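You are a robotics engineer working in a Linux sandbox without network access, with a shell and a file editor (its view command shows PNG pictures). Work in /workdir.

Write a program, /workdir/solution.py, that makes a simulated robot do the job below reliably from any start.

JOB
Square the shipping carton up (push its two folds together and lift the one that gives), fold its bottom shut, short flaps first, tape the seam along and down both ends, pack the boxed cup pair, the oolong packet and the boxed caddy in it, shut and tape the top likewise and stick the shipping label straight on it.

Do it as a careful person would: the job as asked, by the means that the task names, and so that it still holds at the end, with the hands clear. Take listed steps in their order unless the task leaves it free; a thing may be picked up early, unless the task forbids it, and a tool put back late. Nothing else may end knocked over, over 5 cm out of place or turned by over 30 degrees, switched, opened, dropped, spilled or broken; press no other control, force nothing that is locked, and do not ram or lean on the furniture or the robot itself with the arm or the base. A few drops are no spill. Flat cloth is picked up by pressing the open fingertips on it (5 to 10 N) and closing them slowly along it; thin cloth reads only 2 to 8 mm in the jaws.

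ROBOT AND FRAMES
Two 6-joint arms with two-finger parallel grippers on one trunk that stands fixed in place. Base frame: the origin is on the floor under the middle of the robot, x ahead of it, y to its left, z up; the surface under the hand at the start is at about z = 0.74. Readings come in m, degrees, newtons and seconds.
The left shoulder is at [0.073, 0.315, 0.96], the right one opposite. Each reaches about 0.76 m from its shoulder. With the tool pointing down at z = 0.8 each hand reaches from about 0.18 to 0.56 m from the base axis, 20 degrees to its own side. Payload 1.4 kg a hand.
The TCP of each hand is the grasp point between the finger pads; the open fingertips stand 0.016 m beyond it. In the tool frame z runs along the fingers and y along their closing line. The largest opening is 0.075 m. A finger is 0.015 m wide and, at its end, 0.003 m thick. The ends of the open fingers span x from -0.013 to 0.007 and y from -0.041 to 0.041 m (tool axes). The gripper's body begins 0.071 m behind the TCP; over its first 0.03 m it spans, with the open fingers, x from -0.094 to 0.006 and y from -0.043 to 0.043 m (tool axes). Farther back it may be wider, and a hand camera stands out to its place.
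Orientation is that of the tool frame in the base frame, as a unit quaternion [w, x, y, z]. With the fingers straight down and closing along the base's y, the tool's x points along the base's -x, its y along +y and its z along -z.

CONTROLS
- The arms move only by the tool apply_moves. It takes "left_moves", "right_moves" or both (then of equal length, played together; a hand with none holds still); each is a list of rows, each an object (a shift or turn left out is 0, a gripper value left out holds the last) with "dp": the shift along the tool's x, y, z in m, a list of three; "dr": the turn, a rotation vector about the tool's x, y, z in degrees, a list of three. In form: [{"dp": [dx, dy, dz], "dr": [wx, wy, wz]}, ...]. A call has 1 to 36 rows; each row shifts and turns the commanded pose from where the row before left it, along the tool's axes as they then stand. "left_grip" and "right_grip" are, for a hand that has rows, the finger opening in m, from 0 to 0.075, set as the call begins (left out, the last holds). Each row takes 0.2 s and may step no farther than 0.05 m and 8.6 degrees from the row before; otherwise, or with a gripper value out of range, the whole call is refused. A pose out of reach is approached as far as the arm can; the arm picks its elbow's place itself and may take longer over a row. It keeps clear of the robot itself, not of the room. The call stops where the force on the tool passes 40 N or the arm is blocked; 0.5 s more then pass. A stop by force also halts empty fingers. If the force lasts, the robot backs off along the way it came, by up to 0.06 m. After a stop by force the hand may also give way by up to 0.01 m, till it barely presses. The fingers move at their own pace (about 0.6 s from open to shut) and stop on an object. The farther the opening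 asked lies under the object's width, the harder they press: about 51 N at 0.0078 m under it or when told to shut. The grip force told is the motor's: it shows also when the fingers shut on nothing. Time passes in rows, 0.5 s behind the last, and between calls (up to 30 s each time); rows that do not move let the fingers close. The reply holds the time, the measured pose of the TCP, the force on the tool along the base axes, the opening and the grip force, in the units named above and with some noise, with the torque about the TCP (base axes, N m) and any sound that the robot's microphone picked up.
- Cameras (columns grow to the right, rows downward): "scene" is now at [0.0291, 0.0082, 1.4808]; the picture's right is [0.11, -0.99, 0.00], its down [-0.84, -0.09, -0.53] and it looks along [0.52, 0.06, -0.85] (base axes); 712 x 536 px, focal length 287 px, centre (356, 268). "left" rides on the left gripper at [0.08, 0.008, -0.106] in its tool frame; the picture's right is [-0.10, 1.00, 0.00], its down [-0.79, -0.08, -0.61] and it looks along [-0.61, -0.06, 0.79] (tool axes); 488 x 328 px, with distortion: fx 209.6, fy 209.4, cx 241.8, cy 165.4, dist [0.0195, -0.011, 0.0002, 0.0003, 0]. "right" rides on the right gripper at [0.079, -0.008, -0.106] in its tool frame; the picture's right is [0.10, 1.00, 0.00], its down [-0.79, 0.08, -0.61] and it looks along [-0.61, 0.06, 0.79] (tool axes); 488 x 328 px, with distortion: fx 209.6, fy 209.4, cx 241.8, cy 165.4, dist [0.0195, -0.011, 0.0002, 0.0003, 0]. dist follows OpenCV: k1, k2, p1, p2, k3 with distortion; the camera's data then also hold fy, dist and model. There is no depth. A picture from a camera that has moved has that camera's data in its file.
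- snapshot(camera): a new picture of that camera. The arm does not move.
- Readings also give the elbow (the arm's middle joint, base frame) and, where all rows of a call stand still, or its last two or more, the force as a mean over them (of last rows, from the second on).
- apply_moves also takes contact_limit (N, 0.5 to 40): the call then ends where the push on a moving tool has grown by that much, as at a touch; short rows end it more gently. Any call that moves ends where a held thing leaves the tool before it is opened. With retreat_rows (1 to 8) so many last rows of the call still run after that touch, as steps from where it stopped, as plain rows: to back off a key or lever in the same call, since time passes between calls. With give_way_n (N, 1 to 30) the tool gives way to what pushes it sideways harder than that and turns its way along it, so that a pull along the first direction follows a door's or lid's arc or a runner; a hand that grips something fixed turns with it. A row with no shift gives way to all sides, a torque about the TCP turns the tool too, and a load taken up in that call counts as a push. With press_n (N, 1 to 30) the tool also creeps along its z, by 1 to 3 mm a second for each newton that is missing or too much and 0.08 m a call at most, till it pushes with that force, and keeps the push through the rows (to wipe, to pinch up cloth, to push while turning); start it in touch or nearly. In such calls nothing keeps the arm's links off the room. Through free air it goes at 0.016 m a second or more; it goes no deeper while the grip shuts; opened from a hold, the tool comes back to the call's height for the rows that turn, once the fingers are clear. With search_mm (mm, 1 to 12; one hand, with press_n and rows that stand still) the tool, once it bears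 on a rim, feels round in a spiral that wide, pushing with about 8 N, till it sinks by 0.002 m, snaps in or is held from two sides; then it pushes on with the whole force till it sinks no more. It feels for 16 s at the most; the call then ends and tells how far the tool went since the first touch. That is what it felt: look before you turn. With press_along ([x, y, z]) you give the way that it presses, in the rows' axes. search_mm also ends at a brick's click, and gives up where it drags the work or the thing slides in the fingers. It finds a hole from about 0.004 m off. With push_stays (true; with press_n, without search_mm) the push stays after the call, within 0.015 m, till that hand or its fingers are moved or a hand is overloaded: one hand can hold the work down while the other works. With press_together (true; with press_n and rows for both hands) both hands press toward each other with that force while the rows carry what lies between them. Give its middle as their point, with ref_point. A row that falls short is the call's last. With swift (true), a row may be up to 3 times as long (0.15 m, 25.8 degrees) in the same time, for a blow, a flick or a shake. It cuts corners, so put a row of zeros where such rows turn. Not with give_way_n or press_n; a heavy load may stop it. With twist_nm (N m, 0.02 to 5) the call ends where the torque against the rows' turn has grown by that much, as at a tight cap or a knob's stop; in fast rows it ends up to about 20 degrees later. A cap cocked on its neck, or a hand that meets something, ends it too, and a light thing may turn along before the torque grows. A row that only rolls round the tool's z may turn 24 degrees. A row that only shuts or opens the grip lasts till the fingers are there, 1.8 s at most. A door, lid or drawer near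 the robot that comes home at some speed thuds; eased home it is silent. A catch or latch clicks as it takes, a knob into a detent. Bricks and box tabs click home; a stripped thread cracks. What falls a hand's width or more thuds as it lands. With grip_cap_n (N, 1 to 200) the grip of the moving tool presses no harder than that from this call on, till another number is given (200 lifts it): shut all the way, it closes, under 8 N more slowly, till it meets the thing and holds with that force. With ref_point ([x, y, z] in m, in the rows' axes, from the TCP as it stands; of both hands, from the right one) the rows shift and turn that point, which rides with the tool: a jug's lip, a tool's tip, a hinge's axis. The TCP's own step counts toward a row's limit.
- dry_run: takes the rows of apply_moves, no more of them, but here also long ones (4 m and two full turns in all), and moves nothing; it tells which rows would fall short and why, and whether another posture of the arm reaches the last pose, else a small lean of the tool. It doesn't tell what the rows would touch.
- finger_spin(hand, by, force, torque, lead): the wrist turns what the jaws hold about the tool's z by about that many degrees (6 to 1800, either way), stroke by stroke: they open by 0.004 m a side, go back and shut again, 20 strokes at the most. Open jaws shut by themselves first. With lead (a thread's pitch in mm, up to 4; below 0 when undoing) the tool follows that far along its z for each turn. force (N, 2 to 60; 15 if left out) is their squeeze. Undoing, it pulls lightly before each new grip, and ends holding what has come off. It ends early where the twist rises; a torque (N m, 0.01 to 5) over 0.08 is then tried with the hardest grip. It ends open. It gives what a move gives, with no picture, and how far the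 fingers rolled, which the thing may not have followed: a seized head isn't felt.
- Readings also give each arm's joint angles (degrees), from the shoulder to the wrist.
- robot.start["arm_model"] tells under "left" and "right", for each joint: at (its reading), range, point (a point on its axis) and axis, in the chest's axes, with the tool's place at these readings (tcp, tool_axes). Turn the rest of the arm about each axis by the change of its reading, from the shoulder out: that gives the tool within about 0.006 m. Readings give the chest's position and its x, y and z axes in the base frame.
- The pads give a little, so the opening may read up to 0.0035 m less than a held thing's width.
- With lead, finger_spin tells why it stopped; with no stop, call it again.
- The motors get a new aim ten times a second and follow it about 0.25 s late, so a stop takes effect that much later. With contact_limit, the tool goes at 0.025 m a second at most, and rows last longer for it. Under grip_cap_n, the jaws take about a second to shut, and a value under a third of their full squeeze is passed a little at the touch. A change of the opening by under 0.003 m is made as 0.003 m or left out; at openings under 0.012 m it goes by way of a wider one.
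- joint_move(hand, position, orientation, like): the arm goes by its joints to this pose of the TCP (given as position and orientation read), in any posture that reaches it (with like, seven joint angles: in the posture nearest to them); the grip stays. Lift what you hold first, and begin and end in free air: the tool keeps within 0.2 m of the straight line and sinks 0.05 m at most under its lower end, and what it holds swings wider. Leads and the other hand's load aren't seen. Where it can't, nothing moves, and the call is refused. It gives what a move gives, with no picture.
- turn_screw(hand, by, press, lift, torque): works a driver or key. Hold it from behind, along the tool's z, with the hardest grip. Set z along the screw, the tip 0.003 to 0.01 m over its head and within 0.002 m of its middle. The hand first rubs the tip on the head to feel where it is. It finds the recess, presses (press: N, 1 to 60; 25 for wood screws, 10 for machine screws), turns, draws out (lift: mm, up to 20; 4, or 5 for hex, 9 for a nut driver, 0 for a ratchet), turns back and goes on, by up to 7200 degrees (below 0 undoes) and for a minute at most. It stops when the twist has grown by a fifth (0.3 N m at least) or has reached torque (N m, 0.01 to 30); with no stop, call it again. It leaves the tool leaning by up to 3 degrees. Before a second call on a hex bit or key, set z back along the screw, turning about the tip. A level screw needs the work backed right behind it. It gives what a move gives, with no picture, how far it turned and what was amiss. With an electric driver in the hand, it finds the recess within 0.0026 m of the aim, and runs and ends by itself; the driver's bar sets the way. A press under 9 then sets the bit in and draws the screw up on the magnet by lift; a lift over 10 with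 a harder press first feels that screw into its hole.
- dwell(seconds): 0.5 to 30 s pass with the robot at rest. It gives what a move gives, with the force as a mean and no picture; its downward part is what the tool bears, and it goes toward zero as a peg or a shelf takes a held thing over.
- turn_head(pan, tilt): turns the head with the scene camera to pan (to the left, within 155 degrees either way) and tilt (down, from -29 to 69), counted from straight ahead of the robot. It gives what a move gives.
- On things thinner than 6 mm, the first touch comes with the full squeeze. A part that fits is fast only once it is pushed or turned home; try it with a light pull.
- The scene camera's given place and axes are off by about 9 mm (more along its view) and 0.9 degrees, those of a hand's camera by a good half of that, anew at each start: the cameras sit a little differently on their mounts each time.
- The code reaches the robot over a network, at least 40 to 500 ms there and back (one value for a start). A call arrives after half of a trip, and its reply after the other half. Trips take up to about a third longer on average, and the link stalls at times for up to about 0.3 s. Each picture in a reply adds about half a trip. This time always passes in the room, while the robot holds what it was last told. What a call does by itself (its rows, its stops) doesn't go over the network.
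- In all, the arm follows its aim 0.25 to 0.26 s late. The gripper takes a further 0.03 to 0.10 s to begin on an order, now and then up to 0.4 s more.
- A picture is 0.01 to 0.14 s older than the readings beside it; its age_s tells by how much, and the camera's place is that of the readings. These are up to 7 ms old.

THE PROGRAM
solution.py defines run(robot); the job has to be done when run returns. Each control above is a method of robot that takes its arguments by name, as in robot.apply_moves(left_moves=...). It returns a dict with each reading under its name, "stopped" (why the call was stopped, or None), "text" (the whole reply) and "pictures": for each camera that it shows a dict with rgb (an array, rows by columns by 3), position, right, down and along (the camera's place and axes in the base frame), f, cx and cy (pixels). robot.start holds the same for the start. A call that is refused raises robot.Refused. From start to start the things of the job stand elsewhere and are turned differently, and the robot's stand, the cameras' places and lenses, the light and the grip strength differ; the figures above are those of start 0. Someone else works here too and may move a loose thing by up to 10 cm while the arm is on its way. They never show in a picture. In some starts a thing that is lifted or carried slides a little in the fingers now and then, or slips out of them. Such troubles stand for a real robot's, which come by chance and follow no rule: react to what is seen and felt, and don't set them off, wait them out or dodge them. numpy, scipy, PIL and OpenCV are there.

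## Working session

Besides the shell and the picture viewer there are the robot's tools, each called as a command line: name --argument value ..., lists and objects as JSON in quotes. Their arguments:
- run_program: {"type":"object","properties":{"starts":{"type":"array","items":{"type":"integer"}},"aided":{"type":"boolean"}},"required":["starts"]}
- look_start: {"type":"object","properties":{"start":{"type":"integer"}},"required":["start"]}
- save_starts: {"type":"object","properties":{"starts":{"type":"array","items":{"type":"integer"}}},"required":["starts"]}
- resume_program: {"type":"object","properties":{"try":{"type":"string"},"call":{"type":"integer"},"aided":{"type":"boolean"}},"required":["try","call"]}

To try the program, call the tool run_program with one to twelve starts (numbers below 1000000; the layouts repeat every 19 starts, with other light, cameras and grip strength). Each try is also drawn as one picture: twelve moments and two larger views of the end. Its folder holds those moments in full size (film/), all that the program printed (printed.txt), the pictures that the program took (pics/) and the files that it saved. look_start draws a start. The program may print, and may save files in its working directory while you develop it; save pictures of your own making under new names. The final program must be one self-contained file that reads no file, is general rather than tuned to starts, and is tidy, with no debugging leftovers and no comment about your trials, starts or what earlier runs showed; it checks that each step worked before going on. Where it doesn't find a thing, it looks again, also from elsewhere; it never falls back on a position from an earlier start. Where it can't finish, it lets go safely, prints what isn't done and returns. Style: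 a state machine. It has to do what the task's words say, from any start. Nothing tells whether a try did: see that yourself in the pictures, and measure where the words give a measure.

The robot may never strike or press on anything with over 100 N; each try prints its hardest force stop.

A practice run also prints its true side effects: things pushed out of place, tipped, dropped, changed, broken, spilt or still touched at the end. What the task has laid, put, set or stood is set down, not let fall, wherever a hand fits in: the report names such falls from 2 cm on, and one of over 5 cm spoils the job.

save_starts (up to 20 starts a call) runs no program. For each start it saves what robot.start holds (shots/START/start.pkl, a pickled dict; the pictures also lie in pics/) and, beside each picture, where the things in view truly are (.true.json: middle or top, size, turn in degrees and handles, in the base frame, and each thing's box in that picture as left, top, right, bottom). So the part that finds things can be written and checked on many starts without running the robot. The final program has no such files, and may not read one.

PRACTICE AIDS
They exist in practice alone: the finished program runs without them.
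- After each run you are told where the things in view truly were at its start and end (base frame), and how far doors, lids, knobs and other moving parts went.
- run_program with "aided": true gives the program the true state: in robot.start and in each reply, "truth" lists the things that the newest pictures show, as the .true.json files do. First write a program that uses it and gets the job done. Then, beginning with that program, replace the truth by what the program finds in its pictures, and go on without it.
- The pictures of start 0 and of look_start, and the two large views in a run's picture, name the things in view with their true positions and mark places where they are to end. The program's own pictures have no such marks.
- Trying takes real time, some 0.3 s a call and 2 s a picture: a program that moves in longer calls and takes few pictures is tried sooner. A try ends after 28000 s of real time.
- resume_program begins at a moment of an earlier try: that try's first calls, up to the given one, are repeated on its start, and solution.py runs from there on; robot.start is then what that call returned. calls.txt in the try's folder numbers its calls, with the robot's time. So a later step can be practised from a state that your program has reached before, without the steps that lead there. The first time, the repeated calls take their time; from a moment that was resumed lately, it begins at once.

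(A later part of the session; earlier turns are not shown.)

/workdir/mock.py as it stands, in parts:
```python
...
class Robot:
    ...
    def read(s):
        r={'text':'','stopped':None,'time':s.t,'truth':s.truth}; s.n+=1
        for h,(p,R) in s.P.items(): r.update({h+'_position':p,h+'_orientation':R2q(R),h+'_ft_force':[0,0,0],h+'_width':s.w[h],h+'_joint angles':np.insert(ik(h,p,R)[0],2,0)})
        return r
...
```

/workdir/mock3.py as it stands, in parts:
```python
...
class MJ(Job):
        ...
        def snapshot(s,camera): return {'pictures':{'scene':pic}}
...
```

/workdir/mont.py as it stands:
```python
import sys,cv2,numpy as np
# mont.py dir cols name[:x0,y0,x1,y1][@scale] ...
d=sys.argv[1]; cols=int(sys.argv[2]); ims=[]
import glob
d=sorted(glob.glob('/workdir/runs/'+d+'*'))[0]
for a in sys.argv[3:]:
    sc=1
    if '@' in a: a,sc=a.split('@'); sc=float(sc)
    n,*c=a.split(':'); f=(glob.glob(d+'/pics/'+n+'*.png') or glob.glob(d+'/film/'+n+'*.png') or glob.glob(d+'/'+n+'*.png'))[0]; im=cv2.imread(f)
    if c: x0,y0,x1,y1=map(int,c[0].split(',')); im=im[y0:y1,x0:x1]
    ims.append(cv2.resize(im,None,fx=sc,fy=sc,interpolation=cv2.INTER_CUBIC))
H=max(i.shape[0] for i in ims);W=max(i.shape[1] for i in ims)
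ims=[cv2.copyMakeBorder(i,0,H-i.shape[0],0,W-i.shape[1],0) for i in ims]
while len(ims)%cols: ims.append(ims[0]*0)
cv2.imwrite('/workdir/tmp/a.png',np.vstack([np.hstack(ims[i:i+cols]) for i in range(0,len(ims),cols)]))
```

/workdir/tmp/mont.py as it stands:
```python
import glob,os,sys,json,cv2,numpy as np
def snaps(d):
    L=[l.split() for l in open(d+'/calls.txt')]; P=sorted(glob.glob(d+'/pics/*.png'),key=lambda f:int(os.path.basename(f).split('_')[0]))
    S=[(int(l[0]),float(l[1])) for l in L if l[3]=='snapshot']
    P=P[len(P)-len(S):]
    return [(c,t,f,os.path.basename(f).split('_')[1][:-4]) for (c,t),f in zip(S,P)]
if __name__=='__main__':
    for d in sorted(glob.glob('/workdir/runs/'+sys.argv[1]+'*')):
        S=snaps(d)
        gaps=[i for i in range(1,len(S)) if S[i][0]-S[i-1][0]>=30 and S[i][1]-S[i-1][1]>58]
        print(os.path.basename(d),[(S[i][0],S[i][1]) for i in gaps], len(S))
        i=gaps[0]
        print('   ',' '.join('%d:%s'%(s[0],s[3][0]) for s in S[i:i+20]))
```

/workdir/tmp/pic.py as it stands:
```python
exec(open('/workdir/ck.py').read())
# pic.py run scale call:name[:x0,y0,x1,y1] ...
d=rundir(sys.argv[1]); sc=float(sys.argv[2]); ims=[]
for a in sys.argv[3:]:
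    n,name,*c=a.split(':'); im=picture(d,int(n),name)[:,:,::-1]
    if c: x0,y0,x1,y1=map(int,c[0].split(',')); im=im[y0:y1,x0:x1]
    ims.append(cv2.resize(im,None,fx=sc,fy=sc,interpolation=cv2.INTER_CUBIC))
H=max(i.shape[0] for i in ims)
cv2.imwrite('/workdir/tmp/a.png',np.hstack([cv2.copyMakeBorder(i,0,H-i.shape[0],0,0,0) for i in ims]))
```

View /workdir/tmp/a.png

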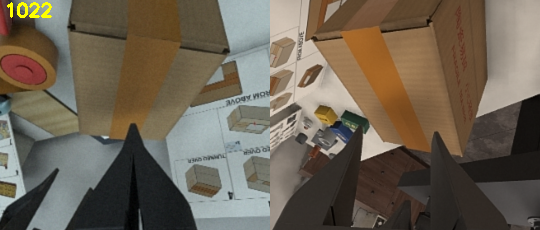

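```bash
cd /workdir; cat mock3.py; cat src/p6_poses.py; grep -n "BODY\|PLATE\|MAP_CORNER =\|MAP_SIZE =\|TABLE_TOP =" src/p1_geometry.py src/p2_arms.py src/p3_calib.py src/p4_things.py | head -20
```

```text
exec(open('/workdir/load.py').read())
__name__='__main__'
import json, traceback, io, zlib, time
G_=globals()
class Up(pickle.Unpickler):
    def persistent_load(s,n): return G_.get(n)
MAPS=dict(l.split() for l in open('/workdir/maps.txt'))
def rundir(r): return sorted(glob.glob('/workdir/runs/'+r))[0]
def load_ck(r):
    r,_,n=MAPS.get(r,r).partition('@'); f=rundir(r)+'/ck_%04d.z'%int(n) if n else sorted(glob.glob(rundir(r)+'/ck_*'))[0]
    return Up(io.BytesIO(zlib.decompress(open(f,'rb').read()))).load()[0]
class Mock:
    class Refused(Exception): pass
    def __init__(s,J):
        s.job=J; s.r={'text':'heard: rip snap','stopped':None,'time':0}; s.calls=s.pics=0
        for h in HANDS: s.r[h+'_joint angles']=list(np.insert(J.arms[h].read,2,0)); s.r[h+'_width']=J.arms[h].width
    def joint_move(s,**k): return dict(s.r)
    def apply_moves(s,**k):
        s.calls+=1; n=set(); J=s.job
        for h in HANDS:
            rows=k.get(h+'_moves')
            if h+'_grip' in k: assert rows and 0<=k[h+'_grip']<=.075; s.r[h+'_width']=k[h+'_grip'] if k[h+'_grip'] or 'grip_cap_n' not in k else .05 if h=='left' else .022
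            if not rows: continue
            n.add(len(rows)); assert 0<len(rows)<=36; a=J.arms[h]
            for r in rows: assert np.linalg.norm(r['dp'])<=.05 and np.linalg.norm(r['dr'])<=8.6
            q=a.ik(a.aim)[0]; s.r[h+'_joint angles']=list(np.insert(q-a.error(q),2,0))
        assert len(n)==1; s.r['time']+=.2*n.pop()+.8
        return dict(s.r)
    def dwell(s,seconds): s.r['time']+=seconds; s.calls+=1; return dict(s.r)
V=int(os.environ.get('V',0))
def explain(J,needs,room=None,width=.03):
    room=room or J.bench.room('carton',*GOODS); out=[]; work=None
    for k,nd in enumerate(needs):
        if isinstance(nd,Thing): work=Room(nd.boxes()); continue
        if isinstance(nd,tuple): nn=list(nd[0]); out.append((J.plan.judge(nn,nd[1])[0],'%d(%s)'%(k,explain(J,nn,nd[1])))); continue
        if isinstance(nd,dict):
            Bs={}
            for h,p in nd.items():
                q,m=J.arms[h].ik(p); B=Bs[h]=np.vstack(J.arms[h].ball_groups(q,width)); G=[room.gap(b[None]) for b in B]; i=np.argmin(G); GB=[BODY.gap(b[None]) for b in B[5:]]
                out+=[(m/6,'%d%s joint%d'%(k,h[0],np.argmin(np.minimum(q-J.arms[h].limits[:,0],J.arms[h].limits[:,1]-q))+1)),(G[i]/.02,'%d%s ball%d@%s'%(k,h[0],i,np.round(B[i,:3]*100).astype(int))),(min(GB)/.012,'%d%s body%d'%(k,h[0],5+np.argmin(GB)))]
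                if work: out.append((work.gap(B[:11])/.01,'%d%s work'%(k,h[0])))
            if len(Bs)==2: out.append((min(ball_gap(Bs['left'][:11],Bs['right']),ball_gap(Bs['left'],Bs['right'][:11]))/.015,'%d arms'%k))
            work=None
        elif isinstance(nd,np.ndarray): out+=[(room.gap(nd)/.015,'%d balls'%k),(BODY.gap(nd)/.015,'%d ballsbody'%k)]
        else: out.append((nd,'%d num'%k))
    return ', '.join('%s %.1f'%(b,a) for a,b in sorted(out)[:3])
class MJ(Job):
    def views(s,*h): s.arms.robot.pics+=1+len(h); return []
    def see(s,*a): return True
    def check_hold(s,*a): s.views(*a)
    def give_up(s): pass
    def back_off(s,t):
        if str(t)=='moved': s.setbacks.clear(); return
        s.log.append('FAIL '+str(sys.exc_info()[1])+' '+'/'.join(f.name for f in traceback.extract_tb(sys.exc_info()[2])[1:]))
    def check_tape(s): s.watch(s.deck()[0],35,100); s.carton.taped+=1
    def prepare(s,needs,*a,**k):
        super().prepare(needs,*a,**k); e=s.plan.judge(needs(s.site),s.bench.room('carton',*GOODS))[0]
        s.log.append('%s(%d,%d,%d)%.1f'%(needs.__name__[:2],*np.round(s.site[0][:2]*100),round(s.carton.yaw),e))
        if e<V/10: s.log.append('{'+explain(s,needs(s.site))+'}')
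        if 0: s.frames.append((s.log[-1],copy.copy(s.bench),dict(s.bench.things)))
    def drag(s,name,k): s.log.append('[drag %s]'%name[-3:]); r=super().drag(name,k); s.log.append('' if r else 'NODRAG'); return r
    def fallen_in(s,name): return False
    def aim_label(s): s.travel({'right': on(s.deck(), laying(35, z=.03))}); return s.deck()
    def fold_top(s): return 'done' if s.victim is not None else super().fold_top()
    def approach(s,name,*a):
        if name==s.victim:
            s.victim=''; g=s.bench.things[name]; room=s.bench.room(name)
            for _ in range(200):
                d=Rz(s.rng.uniform(0,360))@(s.rng.uniform(.05,.1),0,0); F=shifted(g.pose,d); B=placed(F,g.dots())
                if room.gap(B)>.006 and s.plan.footing(B)>0 and BODY.gap(B)>0: s.bench.things[name]=g.at(F); s.log.append('<<%s to %d,%d>>'%(name[-3:],*np.round(F[0][:2]*100))); break
            s.travel(a[0]()) if 0 else 0; raise Mishap('moved')
        super().approach(name,*a)
    def slide(s,site): s.log.append('>'); super().slide(site)
    def carry(s,hand,name,grip,place,*a): s.log.append('[%s%s]'%(name[-3:],'' if name in GOODS else ' %d,%d,%d'%(*np.round(place[0][:2]*100),round(heading(place[1][:,0]))))); super().carry(hand,name,grip,place,*a)
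_look=Eyes.look; Eyes.look=lambda s,*a:None
def overlap(t,*a): return (1,1) if t.name in GOODS else (0,0)
Carton.near_side=lambda *a:None
def fit(t,*a): t.match=1; return t
_play=Arms.play
def play(s,paths,*a,**k):
    J=s.robot.job
    name=[f.name for f in traceback.extract_stack() if f.name not in('go','move','play','stay','settle','<module>','run','travel','park','<lambda>')][-1]
    if J.victim is not None: return _play(s,paths,*a,**k)
    room=J.bench.room('carton'); cr=Room(J.carton.boxes())
    for i in range(0,len(next(iter(paths.values()))),2):
        Q={h:s[h].ik(paths[h][i] if h in paths else s[h].aim) for h in HANDS}; B={h:s[h].balls(Q[h][0]) for h in HANDS}
        for h in paths:
            for what,g in(('room',room.gap(B[h] if name not in('take','put','pack_good','drag') else B[h][:18])),('body',BODY.gap(B[h][5:])),('arm',ball_gap(B[h],B[OTHER[h]])),('joint',Q[h][1]/1000),('carton',1 if name=='roll' else cr.gap(B[h] if name in('take','put') else B[h][:11]))):
                key=(J.state[:6],name[:8],h[0],what)
                if g<-.001: J.hits[key]=min(J.hits.get(key,0),round(g*1000))
    return _play(s,paths,*a,**k)
Arms.play=play
def job(r):
    r,_,seed=r.partition('+')
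    J=MJ.__new__(MJ); J.__dict__=load_ck(r); J.arms.robot=J.eyes.robot=Mock(J); J.log=[]; J.hits={}; J.frames=[]; J.TRIES=.95; J.setbacks.clear()
    J.taken={}; J.troubles=0; J.plan.movable=set(GOODS); J.lost=set(); J.victim=None; J.jammed=bool(os.environ.get("JAM")); J.__dict__.pop("turns",0)
    J.missed=np.zeros(3); J.carton.match=1
    for D in (J.bench.things, J.packed):
        for n, t in D.items():
            if n in GOODS and t and not isinstance(t, Good): D[n] = Good(n, np.zeros(3), 0).at(t.pose if D is not J.packed else on(inverse(J.site), t.pose))
    if seed: J.rng=np.random.default_rng([int(seed),int(r)]); J.victim=list(GOODS)[int(seed)%3]
    for h in HANDS: J.arms[h].adrift=False
    if '@' not in r: fresh(J,r)
    return J
def remap(J,r):
    d=rundir(MAPS.get(r,r)); f=sorted(glob.glob(d+'/pics/*scene.png'))[1]; pic=json.load(open(f[:-3]+'json')); pic['rgb']=cv2.imread(f)[:,:,::-1].copy()
    class R:
        def snapshot(s,camera): return {'pictures':{'scene':pic}}
    old=J.eyes.robot; J.eyes.robot=R(); v=_look(J.eyes); J.eyes.robot=old; a=J.bench.find_table(v); J.bench.find_clutter(v); bk=frame(*J.bench.things['label feeder'].pose[0][:2],a,TABLE); J.bench.fixed[0]=box(bk,(.1,-2,-1),(.3,2,1)); J.bench.fixed+=[J.bench.further_leaflet(bk),*label_on(J.bench.things['label feeder']).boxes()]
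def fresh(J,r): remap(J,r); J.gun_rest=None
def main():
    import contextlib
    for r in sys.argv[1:]:
        t=time.time(); J=job(r); m=J.arms.robot
        try:
            with contextlib.redirect_stdout(io.StringIO()): J.run()
        except Exception: traceback.print_exc()
        print(r,' '.join(J.log),'| %d calls %ds'%(m.calls,time.time()-t),' '.join('%s:%d'%('/'.join(k),v) for k,v in J.hits.items()))
#MAIN
main()

# ---------------------------------------------------------------- hand poses for the work
# Most are given in the carton's deck frame: y along the seam to the left, x away from the robot, z up,
# with the origin in the middle at the height of the upper short flaps' hinges.

HINGE = Carton.WALL - Carton.BOARD             # from the carton's middle to those hinges
END = Carton.U + Carton.BOARD                  # from its middle to the outside of an end wall
LID = .0053                                    # from those hinges to the top of the shut carton
# the height of the carton's middle after 0 to 3 quarter turns: lying, bottom up, lying, upright
MIDDLE = TABLE + vec(.0735, .12, .0735, .0505)


def mirrored(x, y, z):
    """A vector for the left hand, and its mirror image for the right."""
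    return {h: vec(x, SIDE[h] * y, z) for h in HANDS}


def pressing(arm, F, lift=0.):
    """Fingertips on the flat carton, whose middle is at F."""
    place = F[0] + F[1] @ (-.02, .11 * arm.side, .004 + lift)
    way = heading(place - arm.base[0])
    return arm.nearest(lambda turn, tilt: tips(place, pointing(way + turn, 8 + tilt)), (6, 3))


def clamping(arm, F, out=0., lift=0., splay=22):
    """Fingertips against an end wall from above, to slide the standing carton."""
    s = arm.side
    tilt = np.interp(-s * heading(F[1][:, 0]), (-60, 0, 60), (0, 20, 38))
    return arm.nearest(lambda i, j: on(F, tips((0, s * (END + .001 + out), lift - .025),
                                               Ry(-tilt - i) @ Rx(-s * (splay + j)) @ DOWN)), (3, 1))


SPLAY, SPIN = 60, (-60, 44)                    # fingers 60 degrees from upright spin this far for a quarter turn


def spinning(hand, F, spin, out=0., lift=0.):
    """Fingertips against an end wall at F; the carton rolls with them as the hands spin."""
    s = SIDE[hand]
    return on(F, tips((0, s * (END + out), lift), Ry(-20) @ Rx(-s * SPLAY) @ DOWN @ Rz(-s * spin)))


def stop_pose(wall, lift=0., out=0.):
    """The left fingertips on the table at the left fold; wall is the frame of the long wall that lies on the table."""
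    return on(wall, tips((0, Carton.U + .002 + out, .0022 + lift), Rx(-48) @ DOWN))


def at_fold(wall, angle, radius, point, lift=0.):
    """A point of the right hand at the fold that rises; far from the robot, the hand also leans forward."""
    lean = 22 * ramp(wall[0][0], .36, .46) * ramp(angle, 45, 120)
    tilt = np.interp(angle, (25, 70, 108, 130), (54, 42, 42, 30 + 8 * ramp(wall[0][1], .08, .13)))
    return on(wall, tips((0, -Carton.U - radius * cos(angle), Carton.BOARD + radius * sin(angle) + lift),
                         Ry(-lean) @ Rx(tilt) @ DOWN, point))


def nudging(wall, angle, out=0., lift=0.):
    """The upper edge of the shut fingertips at that fold."""
    return at_fold(wall, angle, 2 * Carton.V + out, TIP + (0, .003, 0), lift)


def fork(wall, angle, back=0.):
    """The fold between the open fingers."""
    return at_fold(wall, angle, 2 * Carton.V + .004, vec(-.003, 0, np.interp(angle, (90, 118), (.004, .008)) + back))


def end_on(hand, roll, dip, forward):
    """The tool pointing in along the seam, its camera below and rolled toward the robot."""
    s = SIDE[hand]
    z = Rz(s * forward) @ Rx(s * dip) @ (0, -s, 0)
    camera = -vec(sin(roll), 0, cos(roll))
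    x = unit(camera - z * (camera @ z))
    return np.column_stack([x, np.cross(z, x), z])


def blade(hand, x, y, z, roll=15, width=0., back=.04):
    """The straight edge of the lower finger, some way back from its tip, on a short flap."""
    R = end_on(hand, roll, 20, 5)
    return tips((x, SIDE[hand] * y, z), R, vec(.006, -np.sign(R[2, 1]) * (width / 2 + .003 + .2 * back), .016 - back))


def on_flap(side, bend, y, radius, off):
    """A point just outside the far (1) or near (-1) long flap."""
    return side * (.072 - radius * sin(bend) + off * cos(bend)), y, .004 + radius * cos(bend) + off * sin(bend) / 2


def near_flap(hand, bend):
    """The fingertips on the near long flap, close to the other hand, round which the carton would turn."""
    s = SIDE[hand]
    return tips(on_flap(-1, bend, -s * .045, .056, .004), Ry(-35) @ Rx(-s * 25) @ DOWN)


def far_flap(hand, bend, y=.06):
    return tips(on_flap(1, bend, SIDE[hand] * y, .06, np.interp(bend, (0, 50), (.014, .006))), end_on(hand, 40, 25, 10),
                vec(.004, 0, .016))


def spreading(arm, F, bend, lift=0.):
    """The fingertips inside a long flap: the left ones inside the far flap, the right ones inside the near one."""
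    s = arm.side
    return arm.nearest(lambda i, j: on(F, tips(on_flap(s, bend, 0, .055 + lift, -.016 if s > 0 else -.009),
                                               Ry(-15 - 15 * s - i) @ Rx(-s * (45 + j)) @ DOWN)), (2, 2))


# The gun is held from the far side for taping; the wrist reaches that grip only if the gun lies turned to the right.
TAPING_GRIP = vec(-.197, .033, -.006), Ry(-10) @ Rz(180) @ DOWN
UPRIGHT = vec([0, 0, -1], [0, -1, 0], [-1, 0, 0])


def roller(y, z, lean=0):
    """The gun's pose with its roller in the plane of the seam, and its handle leaning to the left."""
    return vec(0, y, z), Rx(-lean) @ UPRIGHT


def bridging(z):
    """The open left fingers across the seam."""
    return tips((0, .055, z), pointing(-90, 38))


def holding_down(z):
    """The left fingertips on the far flap, beside the gun's way."""
    return tips((.054, 0, z), pointing(-143, 55))


def from_above(good, turn, tilt, aside=0., rise=.002):
    """A grip on a good, in its frame; it may be set aside toward the camera."""
    return vec(-aside * cos(turn), -aside * sin(turn), good.half[2] + rise), pointing(turn, tilt)


def on_top(good, R, lift=0.):
    """The shut fingertips on the middle of a good."""
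    return tips(good.pose[0] + (0, 0, good.half[2] + lift), R)


def pinching(azimuth, pitch):
    """Fingers that close up and down, with the camera on their left."""
    return Rz(azimuth) @ Ry(pitch) @ vec([0, 0, 1], [1, 0, 0], [0, 1, 0])


LABEL_X = -.036
HANGING = inverse(tips((-.038, 0, 0), pinching(0, -10)))      # the pinched label in the tool's frame


def laying(angle, y=0., z=0.):
    """The right hand with the label, whose free end rests on the carton."""
    return tips((LABEL_X, .05 - .087 * cos(angle) + y, LID + .002 + .087 * sin(angle) + z), pinching(90, 28))


def rubbing(y, z):
    return tips((LABEL_X, y, LID + z), pointing(-90, 25))


# For each good: its place along the seam and above the carton's floor; the hand's azimuth, tilt and shift along it.
PACKING = {'boxed cup pair': (.04, 0, -90, -10, .017), 'oolong packet': (.04, .038, -90, -10, 0),
           'boxed caddy': (-.063, 0, 90, -12, 0)}
src/p2_arms.py:5:PLATE = box(BASE, (-.2, -.56, .8), (.178, .56, .862))
src/p2_arms.py:6:BODY = Room([PLATE, box(BASE, (-.06, -.028, .8), (.002, .028, 1.6))])
src/p2_arms.py:8:TABLE_TOP = box(BASE, (-1, -1, 0), (1, 1, TABLE))
src/p2_arms.py:53:        return BODY.gap(np.vstack(self.ball_groups(q, 0)[1:]))
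src/p2_arms.py:223:            return min(room.gap(spheres), BODY.gap(spheres[5:]), ball_gap(spheres, other) - .01, own)
src/p3_calib.py:79:            if min(fence.gap(spheres), BODY.gap(spheres[5:]) - .02, (spheres[:, 1] * arm.side).min() + .12) > .015:
src/p3_calib.py:211:        solids = [corners(PLATE)]
src/p4_things.py:182:CELL, MAP_CORNER, MAP_SIZE = .005, vec(-.2, -1), (240, 400)
```

```bash
cd /workdir; cat src/p8_worker.py
```

```text
# ---------------------------------------------------------------- looking and handling

FOOTPRINT = vec(*itertools.product((-.075, .075), (-.1, .1), (0,), (0,)))
GUN_DOTS, UPWARD = Gun(frame(0, 0, 0)).dots(), vec(0, 0, 1)
CREEP = .008                                   # fingertips go so far before flat card follows them


class Worker:
    """Keeps track of the things of the job, and moves them about."""

    def __init__(self, robot):
        self.arms = Arms(robot)
        self.eyes = Eyes(robot, self.arms)
        self.bench = self.plan = self.gun_rest = None
        self.held = {}                         # by hand: a thing, and the tool's pose in its frame
        self.taken = {}                        # by hand: that pose before anything slid
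        self.lost = set()                      # things that have to be searched for
        self.missed = np.zeros(3)              # where a thing was last looked for in vain
        self.troubles = 0                      # the setbacks of the present step, which make it less choosy

    @property
    def least_ease(self):
        return -.2 * (1 + self.troubles)

    @property
    def carton(self):
        return self.bench.things['carton']

    @property
    def turns(self):
        return self.carton.turns

    @property
    def site(self):
        return frame(*self.carton.pose[0][:2], self.carton.yaw)

    def deck(self, site=None, turns=None):
        return raised(site or self.site, MIDDLE[turns or self.turns] + HINGE)

    def expect(self, pose, shape=None):
        self.bench.things['carton'] = self.carton.at(pose, shape)

    def carton_room(self, site):
        """The carton as an obstacle, were it slid to a site."""
        return Room(self.carton.at(on(site, on(inverse(self.site), self.carton.pose))).boxes())

    def travel(self, goals, grip=None):
        self.arms.travel(goals, self.bench.room(), grip)

    def park(self, *hands):
        self.arms.park(self.bench.room(), hands or HANDS)

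    # ---- looking

    def views(self, *hands):
        return [self.eyes.look(name) for name in ('scene', *hands)]

    def watch(self, target, elevation=30, azimuth=120):
        """Views of a place from the head and from both sides."""
        poses = {}
        for h in HANDS:
            poses[h] = self.plan.viewpoint(h, target, self.carton.yaw + azimuth * SIDE[h], elevation, **poses)
        self.travel(poses)
        return self.views(*HANDS)

    def others(self, name):
        return self.bench.others(name) + [self.in_hand(h) for h in self.held if self.held[h][0].name != name]

    def see(self, name, views, doubt=1):
        """Measure a thing where it is expected.  False if the views show that it is not there."""
        thing, fits = self.bench.things[name], []
        for reach in (.018 * doubt, .007):
            fits.append(fit(thing, views, doubt * thing.on_table(10, 5), self.others(name), reach))
            if fits[0].match > .85:
                break
        found = max(fits, key=lambda each: each.match)
        if found.seen < 20:
            return True
        if len(views) > 1 and found.match < (.8 if name in GOODS else .65) and (other := self.overturned(name, views)):
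            self.bench.things[name] = other
            raise Mishap(f'the {name} lies on another side')
        if found.match >= .45:
            self.bench.things[name] = found
        return found.match >= .45

    def overturned(self, name, views):
        """A thing as the views show it if it has fallen over, or None.  An open tube shears toward flat as it falls."""
        thing, others = self.bench.things[name], self.others(name)
        if name in GOODS:
            return best_of([each for each in thing.variants() if each.posture != thing.posture], views, others, .88)
        if name != 'carton' or thing.flat or self.packed:
            return None
        shape = np.r_[78 if thing.limp else 90, thing.shape[1:]]
        found = find_near([thing.at(carton_pose(self.site, turns), shape) for turns in range(3 if thing.limp else 4)
                           if abs(turns - thing.turns) == 1] + thing.variants(), views, others, .75)
        if found is None or found.turns == thing.turns:
            return None
        if found.limp and found.turns != 1 and found.shape[0] > 90:
            site = frame(*found.pose[0][:2], found.yaw)
            return found.at(carton_pose(site, 2 - found.turns), np.r_[180 - found.shape[0], np.zeros(8)])
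        return found

    def find(self, name):
        """Search for a thing, from the head and then from either hand."""
        thing = self.bench.things[name]
        for camera in ('scene', *HANDS):
            if camera in HANDS:
                self.travel({camera: self.plan.viewpoint(camera, thing.pose[0], 150 * SIDE[camera], 55, .35)})
            view = self.eyes.look(camera)
            found = None if name == 'carton' else self.bench.search(name, view)
            if found := found or find_near(thing.variants(), [view], self.others(name)):
                self.bench.things[name] = found
                self.lost.discard(name)
            if camera in HANDS:
                self.park(camera)
            if found:
                return
        raise Setback(f'the {name} is nowhere to be seen')

    def look_round(self):
        """With the arms drawn back, see where all loose things are."""
        self.park()
        views = self.views()
        for name in ('carton', 'tape gun', *GOODS):
            if self.bench.things[name] and (name in self.lost or not self.see(name, views)):
                self.find(name)

    def approach(self, name, poses_of, grip):
        """Bring hands near a thing, and make sure that it is still there, unless a search has just confirmed that."""
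        self.travel(poses_of(), grip)
        thing = self.bench.things[name]
        if not self.see(name, self.views(*grip)) or np.linalg.norm(self.bench.things[name].pose[0] - thing.pose[0]) > .018:
            confirmed = name != 'carton' and np.linalg.norm(self.missed - thing.pose[0]) < .008
            self.bench.things[name], self.missed = thing, thing.pose[0]
            if not confirmed:
                self.lost.add(name)
                raise Mishap(f'the {name} is not where it was')
        self.arms.go(poses_of())
        self.arms.settle(*grip)

    # ---- things in one hand

    def in_hand(self, hand):
        thing, grip = self.held[hand]
        return thing.at(on(self.arms[hand].pose, inverse(grip)))

    def hold(self, hand, thing, grip):
        self.held[hand], self.arms[hand].load = (thing, grip), placed(inverse(grip), thing.dots())

    def let_go(self, hand, pose):
        thing, _ = self.held.pop(hand)
        self.bench.things[thing.name] = thing.at(pose)
        self.arms[hand].load, self.arms[hand].weight, self.arms[hand].point = None, 0., TIP

    def lose(self, hand):
        """The thing is no longer in the hand; it will be looked for below."""
        now, height = self.in_hand(hand), self.held[hand][0].pose[0][2]
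        self.lost.add(now.name)
        self.let_go(hand, frame(*now.pose[0][:2], now.yaw, height))

    def check_hold(self, hand, *cameras):
        """Make sure that a hand still holds its thing, and measure how."""
        (thing, grip), arm = self.held[hand], self.arms[hand]
        if arm.width < (2 * thing.half[1] - .012 if thing.name in GOODS else .008):
            self.lose(hand)
            self.arms.move(hand, grip=arm.width + .02, rows=2)
            raise Mishap(f'the {thing.name} is not in the hand')
        views = self.views(hand, *cameras)
        carried = Thing(thing.name, thing.tint, arm.pose, thing.at(inverse(grip)).solids())
        found = fit_held(carried, views, () if thing.name in GOODS else self.others(thing.name))
        if found.seen >= 20 and found.match >= .45:
            self.hold(hand, thing, on(grip, on(inverse(found.pose), arm.pose)))

    def take(self, hand, name, grip):
        arms, things, soft = self.arms, self.bench.things, name in GOODS
        self.approach(name, lambda: {hand: raised(on(things[name].pose, grip), .055)}, {hand: .075 if soft else .05})
        thing, pose = things[name], on(things[name].pose, grip)
        if not arms.move(hand, pose, step=.01):
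            raise Setback(f'the hand was stopped over the {name}')
        arms.settle(hand)
        arms.move(hand, grip=0, rows=5, grip_cap_n=15 if soft else 200)
        self.taken[hand] = on(inverse(thing.pose), arms[hand].pose)
        self.hold(hand, thing, self.taken[hand])
        things[name], arms[hand].weight = None, 1 if soft else 4.5
        arms.move(hand, raised(pose, .03))
        self.check_hold(hand)

    def setting(self, hand, place):
        """The tool's pose that sets its thing down, and how far the thing hangs lower, which the table will undo."""
        pose = on(place, (self.held[hand][1][0], self.taken[hand][1]))
        return pose, max(0, placed(place, self.held[hand][0].dots())[:, 2].min() - placed(pose, self.arms[hand].load)[:, 2].min())

    def put(self, hand, place, outcome=None):
        """Set the held thing down at a place, from which it may be meant to sink to some outcome."""
        arms, thing = self.arms, self.held[hand][0]
        pose, droop = self.setting(hand, place)
        self.travel({hand: raised(pose, droop + .03)})
        self.check_hold(hand)
        pose, droop = self.setting(hand, place)
        arms.move(hand, raised(pose, droop + .02))
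        arms.settle(hand)
        arms.move(hand, pose, step=.005)
        self.let_go(hand, place)
        arms.move(hand, grip=min(.075, arms[hand].width + (.014 if thing.name in GOODS else .03)), rows=3)
        arms.move(hand, shifted(pose, .06 * place[1][:, 2]))
        if outcome:
            self.bench.things[thing.name] = outcome
        if not self.see(thing.name, self.views(hand)):
            self.lost.add(thing.name)

    def carry(self, hand, name, grip, place, outcome=None):
        """Move a thing to a place, after sliding the carton off if it stands in the arm's way."""
        arm, start = self.arms[hand], self.bench.things[name].pose
        space = np.vstack([balls for F in (start, place) for lift in (0, .06)
                           for balls in arm.ball_groups(arm.ik(raised(on(F, grip), lift))[0], .075 if name in GOODS else .05)])
        if self.carton_room(self.site).gap(space) < .002:
            site, ease = self.plan.site(self.sliding(lambda F: [self.carton_room(F).gap(space) / .02]), self.site,
                                        [self.carton.yaw], self.bench.room('carton'))
            if ease < 0:
                raise (Cramped if name in GOODS else Setback)(f'the carton stands too near to the {name}')
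            self.slide(site)
        self.take(hand, name, grip)
        self.put(hand, place, outcome)

    def move_gun(self, place):
        grip, ease = self.plan.plain_grip('right', 'tape gun', place)
        if ease < -1:
            raise Setback('there is no room to take the tape gun')
        self.carry('right', 'tape gun', grip, place)

    def stage_gun(self, needs, yaws, urgent):
        """Lay the gun where it can be taken for taping and leaves room for some needs, unless that had better wait."""
        things, best = self.bench.things, (-9, None)
        gun = things['tape gun']
        for rest, ease in self.plan.gun_rests():
            things['tape gun'] = gun.at(rest)
            ease = min(ease + .3, self.plan.site(self.sliding(needs), self.site, yaws)[1]) + .15 * (rest is gun.pose)
            things['tape gun'] = gun
            if ease > best[0] + .05:
                best = ease, rest
            if ease >= .6:
                break
        if not urgent and best[0] < .6 and self.plan.site(self.sliding(needs), self.site, yaws)[1] > best[0] + .2:
            return
        if best[1] is None:
            raise Setback('there is no room to take the tape gun')
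        if best[1] is not gun.pose:
            self.move_gun(best[1])
        self.gun_rest = best[1]

    def gun_moved(self):
        gun = self.bench.things['tape gun']
        return self.gun_rest is None or abs(placed(gun.pose, GUN_DOTS) - placed(self.gun_rest, GUN_DOTS)).max() > .03

    def drag(self, name, keep_free):
        """With the shut fingertips on its top, draw a good to where it is easier to grip.  False if it stays where it is."""
        arms, good = self.arms, self.bench.things[name]
        R, shift = self.plan.dragging(name, keep_free)
        if shift is None:
            return False
        self.approach(name, lambda: {'left': on_top(self.bench.things[name], R, .025)}, {'left': 0})
        start, way = on_top(self.bench.things[name], R, -.002), unit(shift)
        arms.move('left', start, step=.007)
        arms.move('left', rows=3, push=-5 * UPWARD)
        arms.move('left', rows=2, push=4 * way - 5 * UPWARD)
        arms.move('left', shifted(start, shift + .006 * way), step=.006)
        arms.move('left', raised(arms['left'].aim, .04), push=np.zeros(3))
        self.bench.things[name] = good.at(shifted(good.pose, shift))
        self.look_round()
        return np.linalg.norm(self.bench.things[name].pose[0] - good.pose[0]) > .008

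    def move_aside(self, name, keep_free):
        """Bring a good to a free place, and lay it flat if it has toppled."""
        for _ in range(3):
            if self.plan.plain_grip('left', name)[1] >= .35 or not self.drag(name, keep_free):
                break
        grip, ease = self.plan.plain_grip('left', name)
        if ease < self.least_ease:
            raise Cramped(f'there is no room to take the {name}')
        good = self.bench.things[name]
        if good.toppled:
            flat, tipped = good.tipping()
            place = self.plan.parking(flat, on(tipped, grip), keep_free)
            self.carry('left', name, grip, on(place, tipped), flat.at(place))
            return
        place = self.plan.parking(good, grip, keep_free)
        if np.linalg.norm(place[0] - good.pose[0]) > .012 or abs(wrap(heading(place[1][:, 0]) - good.yaw, 180)) > 15:
            self.carry('left', name, grip, place)

    def clear(self, needs):
        """Move the goods out of the space that a plan takes."""
        _, space = self.plan.judge(needs, self.plan.work_room())
        for name in sorted(self.plan.in_the_way(space), key=lambda name: -min(.6, self.plan.plain_grip('left', name)[1])):
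            try:
                self.move_aside(name, space)
            except Cramped:
                self.plan.movable.remove(name)
                raise

    # ---- the carton in both hands

    def holds(self, site, out=0., lift=0.):
        """Where the fingertips take the carton to slide it."""
        if self.carton.flat:
            return {h: pressing(self.arms[h], raised(site, TABLE + .004), lift) for h in HANDS}
        if self.carton.limp and self.turns % 2 == 0:
            return {h: clamping(self.arms[h], raised(site, TABLE + .055), out, lift, 35) for h in HANDS}
        standing_open = self.carton.shape[1 if self.turns == 1 else 5] < 45
        return {h: clamping(self.arms[h], self.deck(site), out, lift, 35 if standing_open else 22) for h in HANDS}

    def close_in(self, poses_of):
        """Bring both hands' fingertips to the end walls; on an open tube they are staggered so that their push squares it."""
        stagger = .007 * self.carton.limp * self.carton.pose[1][:, 0]
        for out in (.008, 0):
            self.arms.go({h: shifted(pose, -SIDE[h] * stagger / 2) for h, pose in poses_of(out).items()}, step=.006)
            if out and self.carton.limp:
                self.arms.settle(*HANDS)

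    def sliding(self, needs):
        """Some needs, with those of sliding the carton to where they are met."""
        here, dots = self.site, placed(on(inverse(self.site), self.carton.pose), self.carton.dots())

        def with_slide(site):
            yield self.plan.footing(placed(site, FOOTPRINT))
            yield from needs(site)
            for F in blend(here, site, 2)[::-1]:
                yield placed(F, dots)
                yield self.holds(F)
            yield self.holds(site, .02, .02)
            for turn in (-3, 3):
                yield from needs(on(site, frame(0, 0, turn)))
        return with_slide

    def slide(self, site):
        arms, flat = self.arms, self.carton.flat

        def pushes(F, force):
            return {h: -force * UPWARD if flat else F[1] @ (0, -SIDE[h] * force, 0) for h in HANDS}

        self.approach('carton', lambda: self.holds(self.site, .02, .02), dict.fromkeys(HANDS, 0))
        here, stance = self.site, on(inverse(self.site), self.carton.pose)
        self.close_in(lambda out: self.holds(here, out))
        arms.stay(push=pushes(here, 5))
        way = blend(here, site, steps(here, site, .06, 15))
        for F in way:
            arms.go(self.holds(F), push=pushes(F, 5), hold=int(F is way[-1]))
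        ends, lag = self.holds(site), {}
        for h, start in self.holds(here).items():
            lag[h], moved = np.clip((ends[h][0] - arms[h].pose[0]) * (1, 1, 0), -.015, .015), ends[h][0] - start[0]
            ends[h] = shifted(ends[h], flat * CREEP * moved / max(np.linalg.norm(moved), .02))
        arms.go({h: shifted(ends[h], lag[h]) for h in HANDS}, rows=3)
        arms.go(ends, rows=2, push=pushes(site, 0))
        arms.go({h: raised(ends[h], .02) for h in HANDS} if flat else self.holds(site, .02, .02), self.holds(site, .03, .05))
        self.expect(on(site, stance))

    def prepare(self, needs, yaws, with_gun=False):
        """Bring the carton to a place where some needs are met, with one of some headings, and clear that place."""
        for enough in (.8, .4, .2, .1, -9):
            self.look_round()
            if enough == .8 and (with_gun or self.gun_moved()):
                self.stage_gun(needs, yaws, with_gun)
            ease = self.plan.judge(needs(self.site), self.plan.work_room())[0]
            if min(abs(self.carton.yaw - yaw) for yaw in yaws) > 9 or self.plan.footing(placed(self.site, FOOTPRINT)) < -1:
                ease = -9
            if ease >= enough:
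                break
            site, best = self.plan.site(self.sliding(needs), self.site, yaws)
            if best < max(ease + .2, self.least_ease):
                break
            self.clear(itertools.chain(self.sliding(needs)(site), [self.holds(self.site, .02, .02)]))
            self.slide(site)
        if ease < self.least_ease:
            self.plan.movable = set(GOODS)
            raise Setback('there is no room for this work')
        self.clear(needs(self.site))

    def spindle(self, site, height, spin, out=0.):
        return {h: spinning(h, raised(site, height), spin, out) for h in HANDS}

    def span(self):
        """The distance between the two hands' fingertips."""
        return np.linalg.norm(np.subtract(*[arm.pose[0] + arm.pose[1] @ TIP for arm in self.arms.arm.values()]))

    def gripping(self, site, turns=None, way=1):
        """The needs of taking the carton up to roll it."""
        return [self.spindle(site, MIDDLE[turns or self.turns], SPIN[way < 0], out) for out in (0, .025)]

    def rolling(self, way):
        """For stages of a quarter turn: the hands' spin, a height that keeps the carton just off the table, and its corners."""
        corners = np.vstack(self.carton.parts())
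        for share in np.linspace(0, 1, 7):
            points = np.vstack([corners @ Ry(90 * (self.turns + way * np.clip(share + d, 0, 1)) - 90).T for d in (-.12, 0, .12)])
            yield np.interp(share, (0, 1), SPIN[::way]), TABLE + .014 - points[:, 2].min(), np.pad(points, ((0, 0), (0, 1)))

    def roll(self, then, yaws, way=1):
        """Give the carton a quarter turn about its length, and set it down where it suits the needs that come next."""
        self.prepare(lambda site: self.gripping(site, way=way), (0, 10, -10, 20, -20))
        arms, here, stages = self.arms, self.site, list(self.rolling(way))
        (first, last), low, high = SPIN[::way], MIDDLE[self.turns], MIDDLE[self.turns + way]
        force = 5 if self.carton.limp else 7

        def needs(F):
            yield self.plan.footing(placed(F, FOOTPRINT))
            yield from (self.spindle(F, height, spin) for spin, height, _ in stages[::3])
            yield from (self.spindle(F, high, last, out) for out in (0, .025))
            yield np.vstack([placed(raised(F, height), points) for _, height, points in stages[::2]])
            yield placed(raised(blend(here, F, 2)[0], stages[0][1]), stages[0][2])

        def pushes(F, force):
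            return {h: F[1] @ (0, -SIDE[h] * force, 0) for h in HANDS}

        site, ease = self.plan.site(lambda F: itertools.chain(needs(F), then(F)), here, yaws)
        if ease < .5:
            site, _ = self.plan.site(needs, here, (0, 10, -10))
        self.clear(needs(site))
        self.approach('carton', lambda: self.spindle(self.site, low, first, .022), dict.fromkeys(HANDS, 0))
        self.close_in(lambda out: self.spindle(self.site, low, first, out))
        arms.stay(push=pushes(self.site, force))
        width, poses = self.span(), [self.spindle(site, height, spin) for spin, height, _ in stages]
        for leg in ([self.spindle(self.site, stages[0][1], first), poses[0]], poses[1:3], poses[3:5], poses[5:]):
            arms.go(*leg, push=pushes(site, force))
            if self.span() < width - .014:
                break
        else:
            arms.go(self.spindle(site, high, last), step=.006)
        arms.stay(push=pushes(site, 0))
        arms.go({h: shifted(arms[h].aim, site[1] @ v) for h, v in mirrored(0, .03, 0).items()})
        self.expect(carton_pose(site, self.turns + way))
        if not self.see('carton', self.watch(self.carton.pose[0]), 1.5):
            self.lost.add('carton')
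```

```bash
cd /workdir; python3 - <<'EOF'
import sys; sys.path.insert(0,'/workdir/tmp')
from mont import *
for r in ('1006','1007'):
    d='/workdir/runs/102_start'+r; print(open(d+'/printed.txt').read())
    S=snaps(d)
    print(' '.join('%d%s'%(s[0],s[3][0]) for s in S if 150<s[0]<360))
EOF
```

```text
folding the bottom: the carton has slid from under the hand
the carton is packed, taped and labelled

151s 152l 158s 159l 161s 162l 163r 192s 193l 194r 196s 198s 199l 200r 212s 214s 215l 216r 231s 232l 233r 235s 237s 238l 239r 258s 259l 266s 267s 269s 270l 271r 282s 284s 285l 286r 305s 306l 314s 315r 331s 332l 333r 335s 337s 338l 339r 353s 355s 356r
folding the bottom: the carton has slid from under the hand
taping the bottom: the tape gun has slid in the fingers
the carton is packed, taped and labelled

171s 172l 173r 175s 177s 178l 179r 194s 195l 196r 198s 200s 201l 202r 221s 222l 229s 230s 232s 233l 234r 253s 254l 263s 264r 280s 281l 282r 284s 286s 287l 288r 302s 304s 305r 312s 313r 317s 318l 324s 325r 326s 327r 328l 336s 337r 343s 344r 346s 348s 349r 356s 357r
```

```bash
cd /workdir; python3 tmp/pic.py 102_start1006 0.85 258:scene:200,80,560,408 259:left 266:scene:200,80,560,408 >/dev/null; cp tmp/a.png tmp/b.png; python3 tmp/pic.py 102_start1007 0.85 221:scene:200,80,560,408 222:left 229:scene:200,80,560,408; python3 -c "
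import cv2,numpy as np; cv2.imwrite('/workdir/tmp/a.png',np.vstack([cv2.imread('/workdir/tmp/b.png'),cv2.imread('/workdir/tmp/a.png')]))"; sed -n 238,268p runs/102_start1006/calls.txt | tr '\n' ';'
```

```text
238 506.8 s snapshot;239 507.3 s snapshot;240 508.8 s apply_moves;241 510.2 s apply_moves;242 512.6 s apply_moves;243 514.7 s apply_moves;244 517.0 s apply_moves;245 520.3 s apply_moves;246 522.8 s apply_moves;247 524.5 s apply_moves;248 526.2 s apply_moves;249 527.9 s apply_moves;250 530.1 s apply_moves;251 531.9 s apply_moves;252 536.8 s dwell;253 539.1 s apply_moves;254 541.7 s apply_moves;255 542.8 s joint_move;256 548.1 s apply_moves;257 549.4 s apply_moves;258 549.8 s snapshot;259 550.3 s snapshot;260 554.5 s apply_moves;261 556.6 s apply_moves;262 558.0 s apply_moves;263 560.1 s apply_moves;264 561.1 s joint_move;265 568.2 s apply_moves;266 568.6 s snapshot;267 569.1 s snapshot;268 576.3 s apply_moves;
```

View /workdir/tmp/a.png

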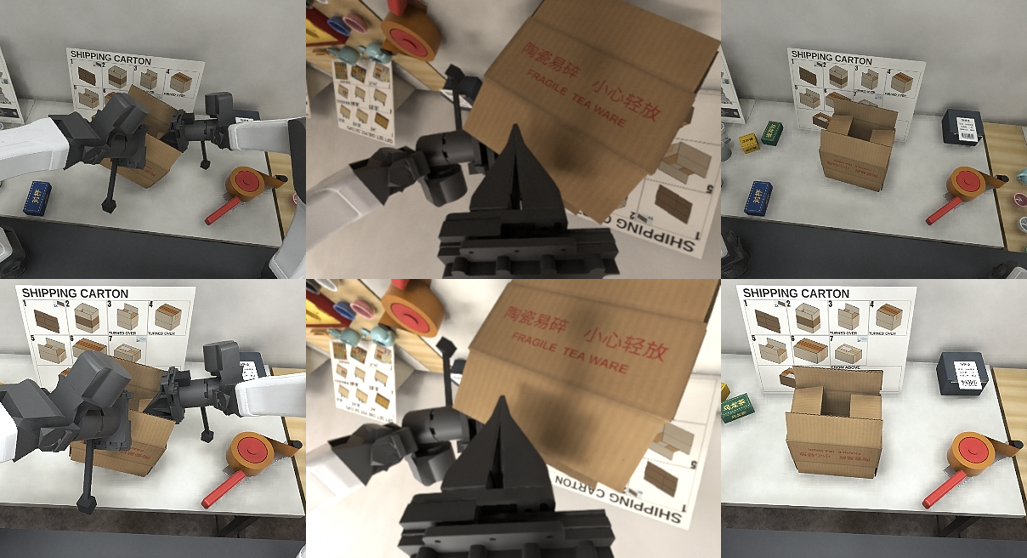

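```bash
cd /workdir; cat > tmp/mont4.py <<'EOF'
import sys; sys.path.insert(0,'/workdir/tmp')
from mont import *
ims=[]
for d in sorted(glob.glob('/workdir/runs/10[23]_*')):
    S=snaps(d)
    for k in range(3,len(S)-2):
        if S[k][3]=='scene' and S[k+1][3]=='left' and S[k+2][0]-S[k+1][0]>3 and 17<=S[k][0]-S[k-1][0]<=21 and S[k-1][3]=='right' and S[k-2][3]=='left':
            im=cv2.imread(S[k+1][2])[:,100:]; im=cv2.resize(im,None,fx=.5,fy=.5,interpolation=cv2.INTER_AREA); cv2.putText(im,os.path.basename(d)[-4:]+' %d'%S[k][0],(4,14),0,.45,(0,255,255),1); ims.append(im); break
while len(ims)%6: ims.append(ims[0]*0)
cv2.imwrite('/workdir/tmp/a.png',np.vstack([np.hstack(ims[i:i+6]) for i in range(0,len(ims),6)]))
EOF
python3 tmp/mont4.py; python3 tmp/pic.py 102_start1006 1.6 258:scene:250,120,500,340 238:left:100,0,400,220 >/dev/null; cp tmp/a.png tmp/b.png; python3 tmp/mont4.py
```

```text
(no output)
```

View /workdir/tmp/a.png

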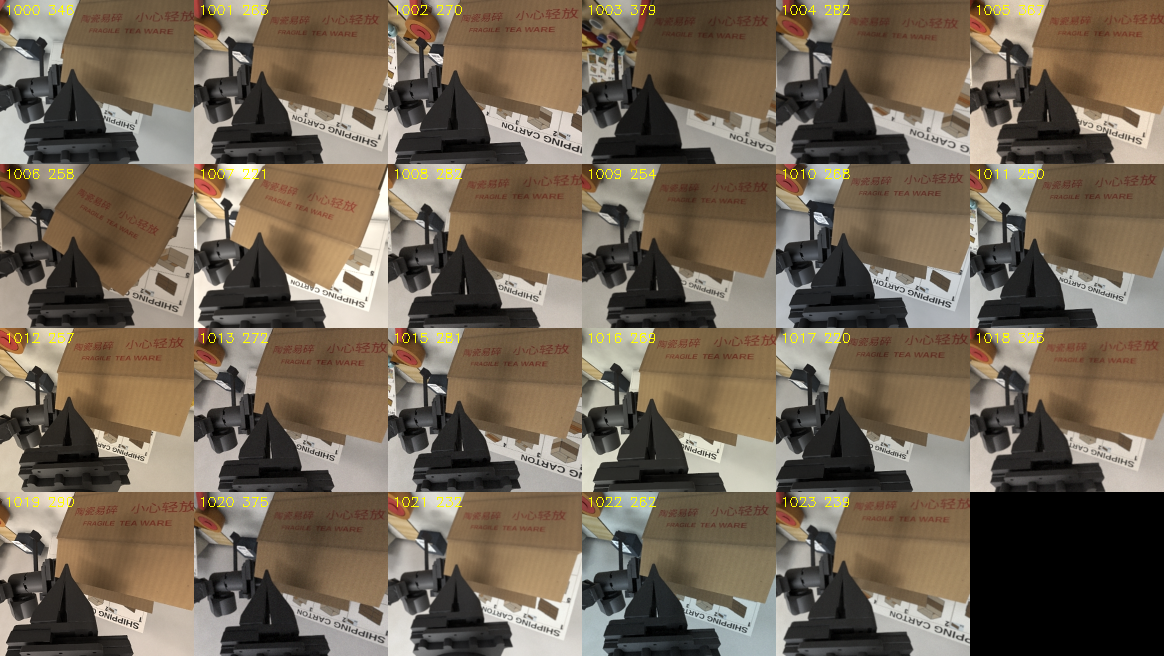

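```bash
cd /workdir; cat > solution.py <<'EOF'
def run(robot):
    s = robot.start
    for h in ('left', 'right'):
        print(h, s[h + '_position'], s[h + '_ft_force'], s[h + '_width'])
    for c in ('scene', 'left', 'right'):
        robot.snapshot(camera=c)
EOF
```

```text
(no output)
```

resume_program --try "102_start1006" --call 253 --aided true

```text
start 1006: the program ran to its end; ended at 541 s after 3 calls; force stops 0; side effects: pc carton left bottom is still touched; pc carton right bottom is still touched; picture: runs/104_start1006/film.png
truly, at the start (base frame, m): shipping carton middle [0.379, 0.051, 0.742], turned -82.0 degrees; boxed cup pair middle [0.408, 0.253, 0.759], turned -29.0 degrees; shipping carton inside top [0.337, 0.046, 0.813], turned -82.0 degrees; oolong packet middle [0.518, 0.371, 0.757], turned 176.0 degrees; boxed caddy middle [0.375, 0.407, 0.76], turned -20.0 degrees; shipping label middle [0.578, -0.335, 0.815], turned -90.0 degrees; shipping carton front bottom flap middle [0.296, 0.04, 0.742], turned to 0.0 degrees (shut 90.0, open 0.0); shipping carton left bottom flap middle [0.296, 0.071, 0.748], turned to 0.0 degrees (shut 90.0, open 0.0); shipping carton back bottom flap middle [0.314, -0.098, 0.751], turned to 0.0 degrees (shut 90.0, open 0.0); shipping carton left wall middle [0.375, 0.081, 0.748], turned to 2.0 degrees (shut 90.0, open 0.0); shipping carton back wall middle [0.398, -0.087, 0.751], turned to 178.0 degrees (shut 90.0, open 0.0); shipping carton left top flap middle [0.454, 0.092, 0.748], turned to 0.0 degrees (shut 90.0, open 0.0); shipping carton front top flap middle [0.462, 0.062, 0.742], turned to 0.0 degrees (shut 90.0, open 0.0); shipping carton back top flap middle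 [0.481, -0.076, 0.751], turned to 0.0 degrees (shut 90.0, open 0.0); millstone lid middle [0.295, 0.51, 0.752], turned 90.0 degrees; red tape gun middle [0.381, -0.252, 0.769], turned 1.0 degrees
truly, at the end (base frame, m): shipping carton middle [0.338, 0.059, 0.859], turned -91.0 degrees; boxed cup pair middle [0.259, 0.34, 0.759], turned 1.0 degrees; oolong packet middle [0.518, 0.371, 0.757], turned 176.0 degrees; boxed caddy middle [0.463, 0.441, 0.76], turned -60.0 degrees; shipping label middle [0.578, -0.335, 0.815], turned -90.0 degrees; shipping carton right bottom flap middle [0.409, -0.011, 0.893], turned to 106.2 degrees (shut 90.0, open 0.0); shipping carton right wall middle [0.408, -0.045, 0.858], turned to 89.3 degrees (shut 90.0, open 0.0); shipping carton front bottom flap middle [0.355, 0.059, 0.939], turned to 27.4 degrees (shut 90.0, open 0.0); shipping carton left bottom flap middle [0.411, 0.123, 0.902], turned to 92.0 degrees (shut 90.0, open 0.0); shipping carton back bottom flap middle [0.482, 0.055, 0.942], turned to 0.0 degrees (shut 90.0, open 0.0); shipping carton back wall middle [0.482, 0.055, 0.858], turned to 90.7 degrees (shut 90.0, open 0.0); shipping carton left wall middle [0.412, 0.159, 0.859], turned to 89.3 degrees (shut 90.0, open 0.0); shipping carton front top flap middle [0.335, 0.059, 0.775], turned to -4.0 degrees (shut 90.0, open 0.0); carton leaflet middle [0.618, 0.074, 0.886], turned -92.0 degrees; red tape gun middle [0.352, -0.302, 0.769], turned -50.0 degrees; label feeder middle [0.611, -0.335, 0.777], turned -90.0 degrees
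truly, parts that move: shipping carton front bottom flap turns from 90 (shut) to 0 (open) degrees: 0 at the start, 0 to 51.3 on the way, 27.4 at the end; shipping carton left bottom flap turns from 90 (shut) to 0 (open) degrees: 0 at the start, 0 to 105.9 on the way, 92 at the end; shipping carton back bottom flap turns from 90 (shut) to 0 (open) degrees: 0 at the start, 0 to 0 on the way, 0 at the end; shipping carton left wall turns from 90 (shut) to 0 (open) degrees: 2 at the start, 2 to 135 on the way, 89.3 at the end; shipping carton back wall turns from 90 (shut) to 0 (open) degrees: 178 at the start, 45 to 178 on the way, 90.7 at the end; shipping carton left top flap turns from 90 (shut) to 0 (open) degrees: 0 at the start, 0 to 2 on the way, 0.8 at the end; shipping carton front top flap turns from 90 (shut) to 0 (open) degrees: 0 at the start, -4.1 to 1.2 on the way, -4 at the end; shipping carton back top flap turns from 90 (shut) to 0 (open) degrees: 0 at the start, 0 to 9.2 on the way, 9.2 at the end
left [0.3354, 0.1107, 0.9354] [1.1, -0.5, 2.8] 0.0696
right [0.4352, -0.0181, 0.8964] [-0.3, -1.0, 14.5] 0.0
```

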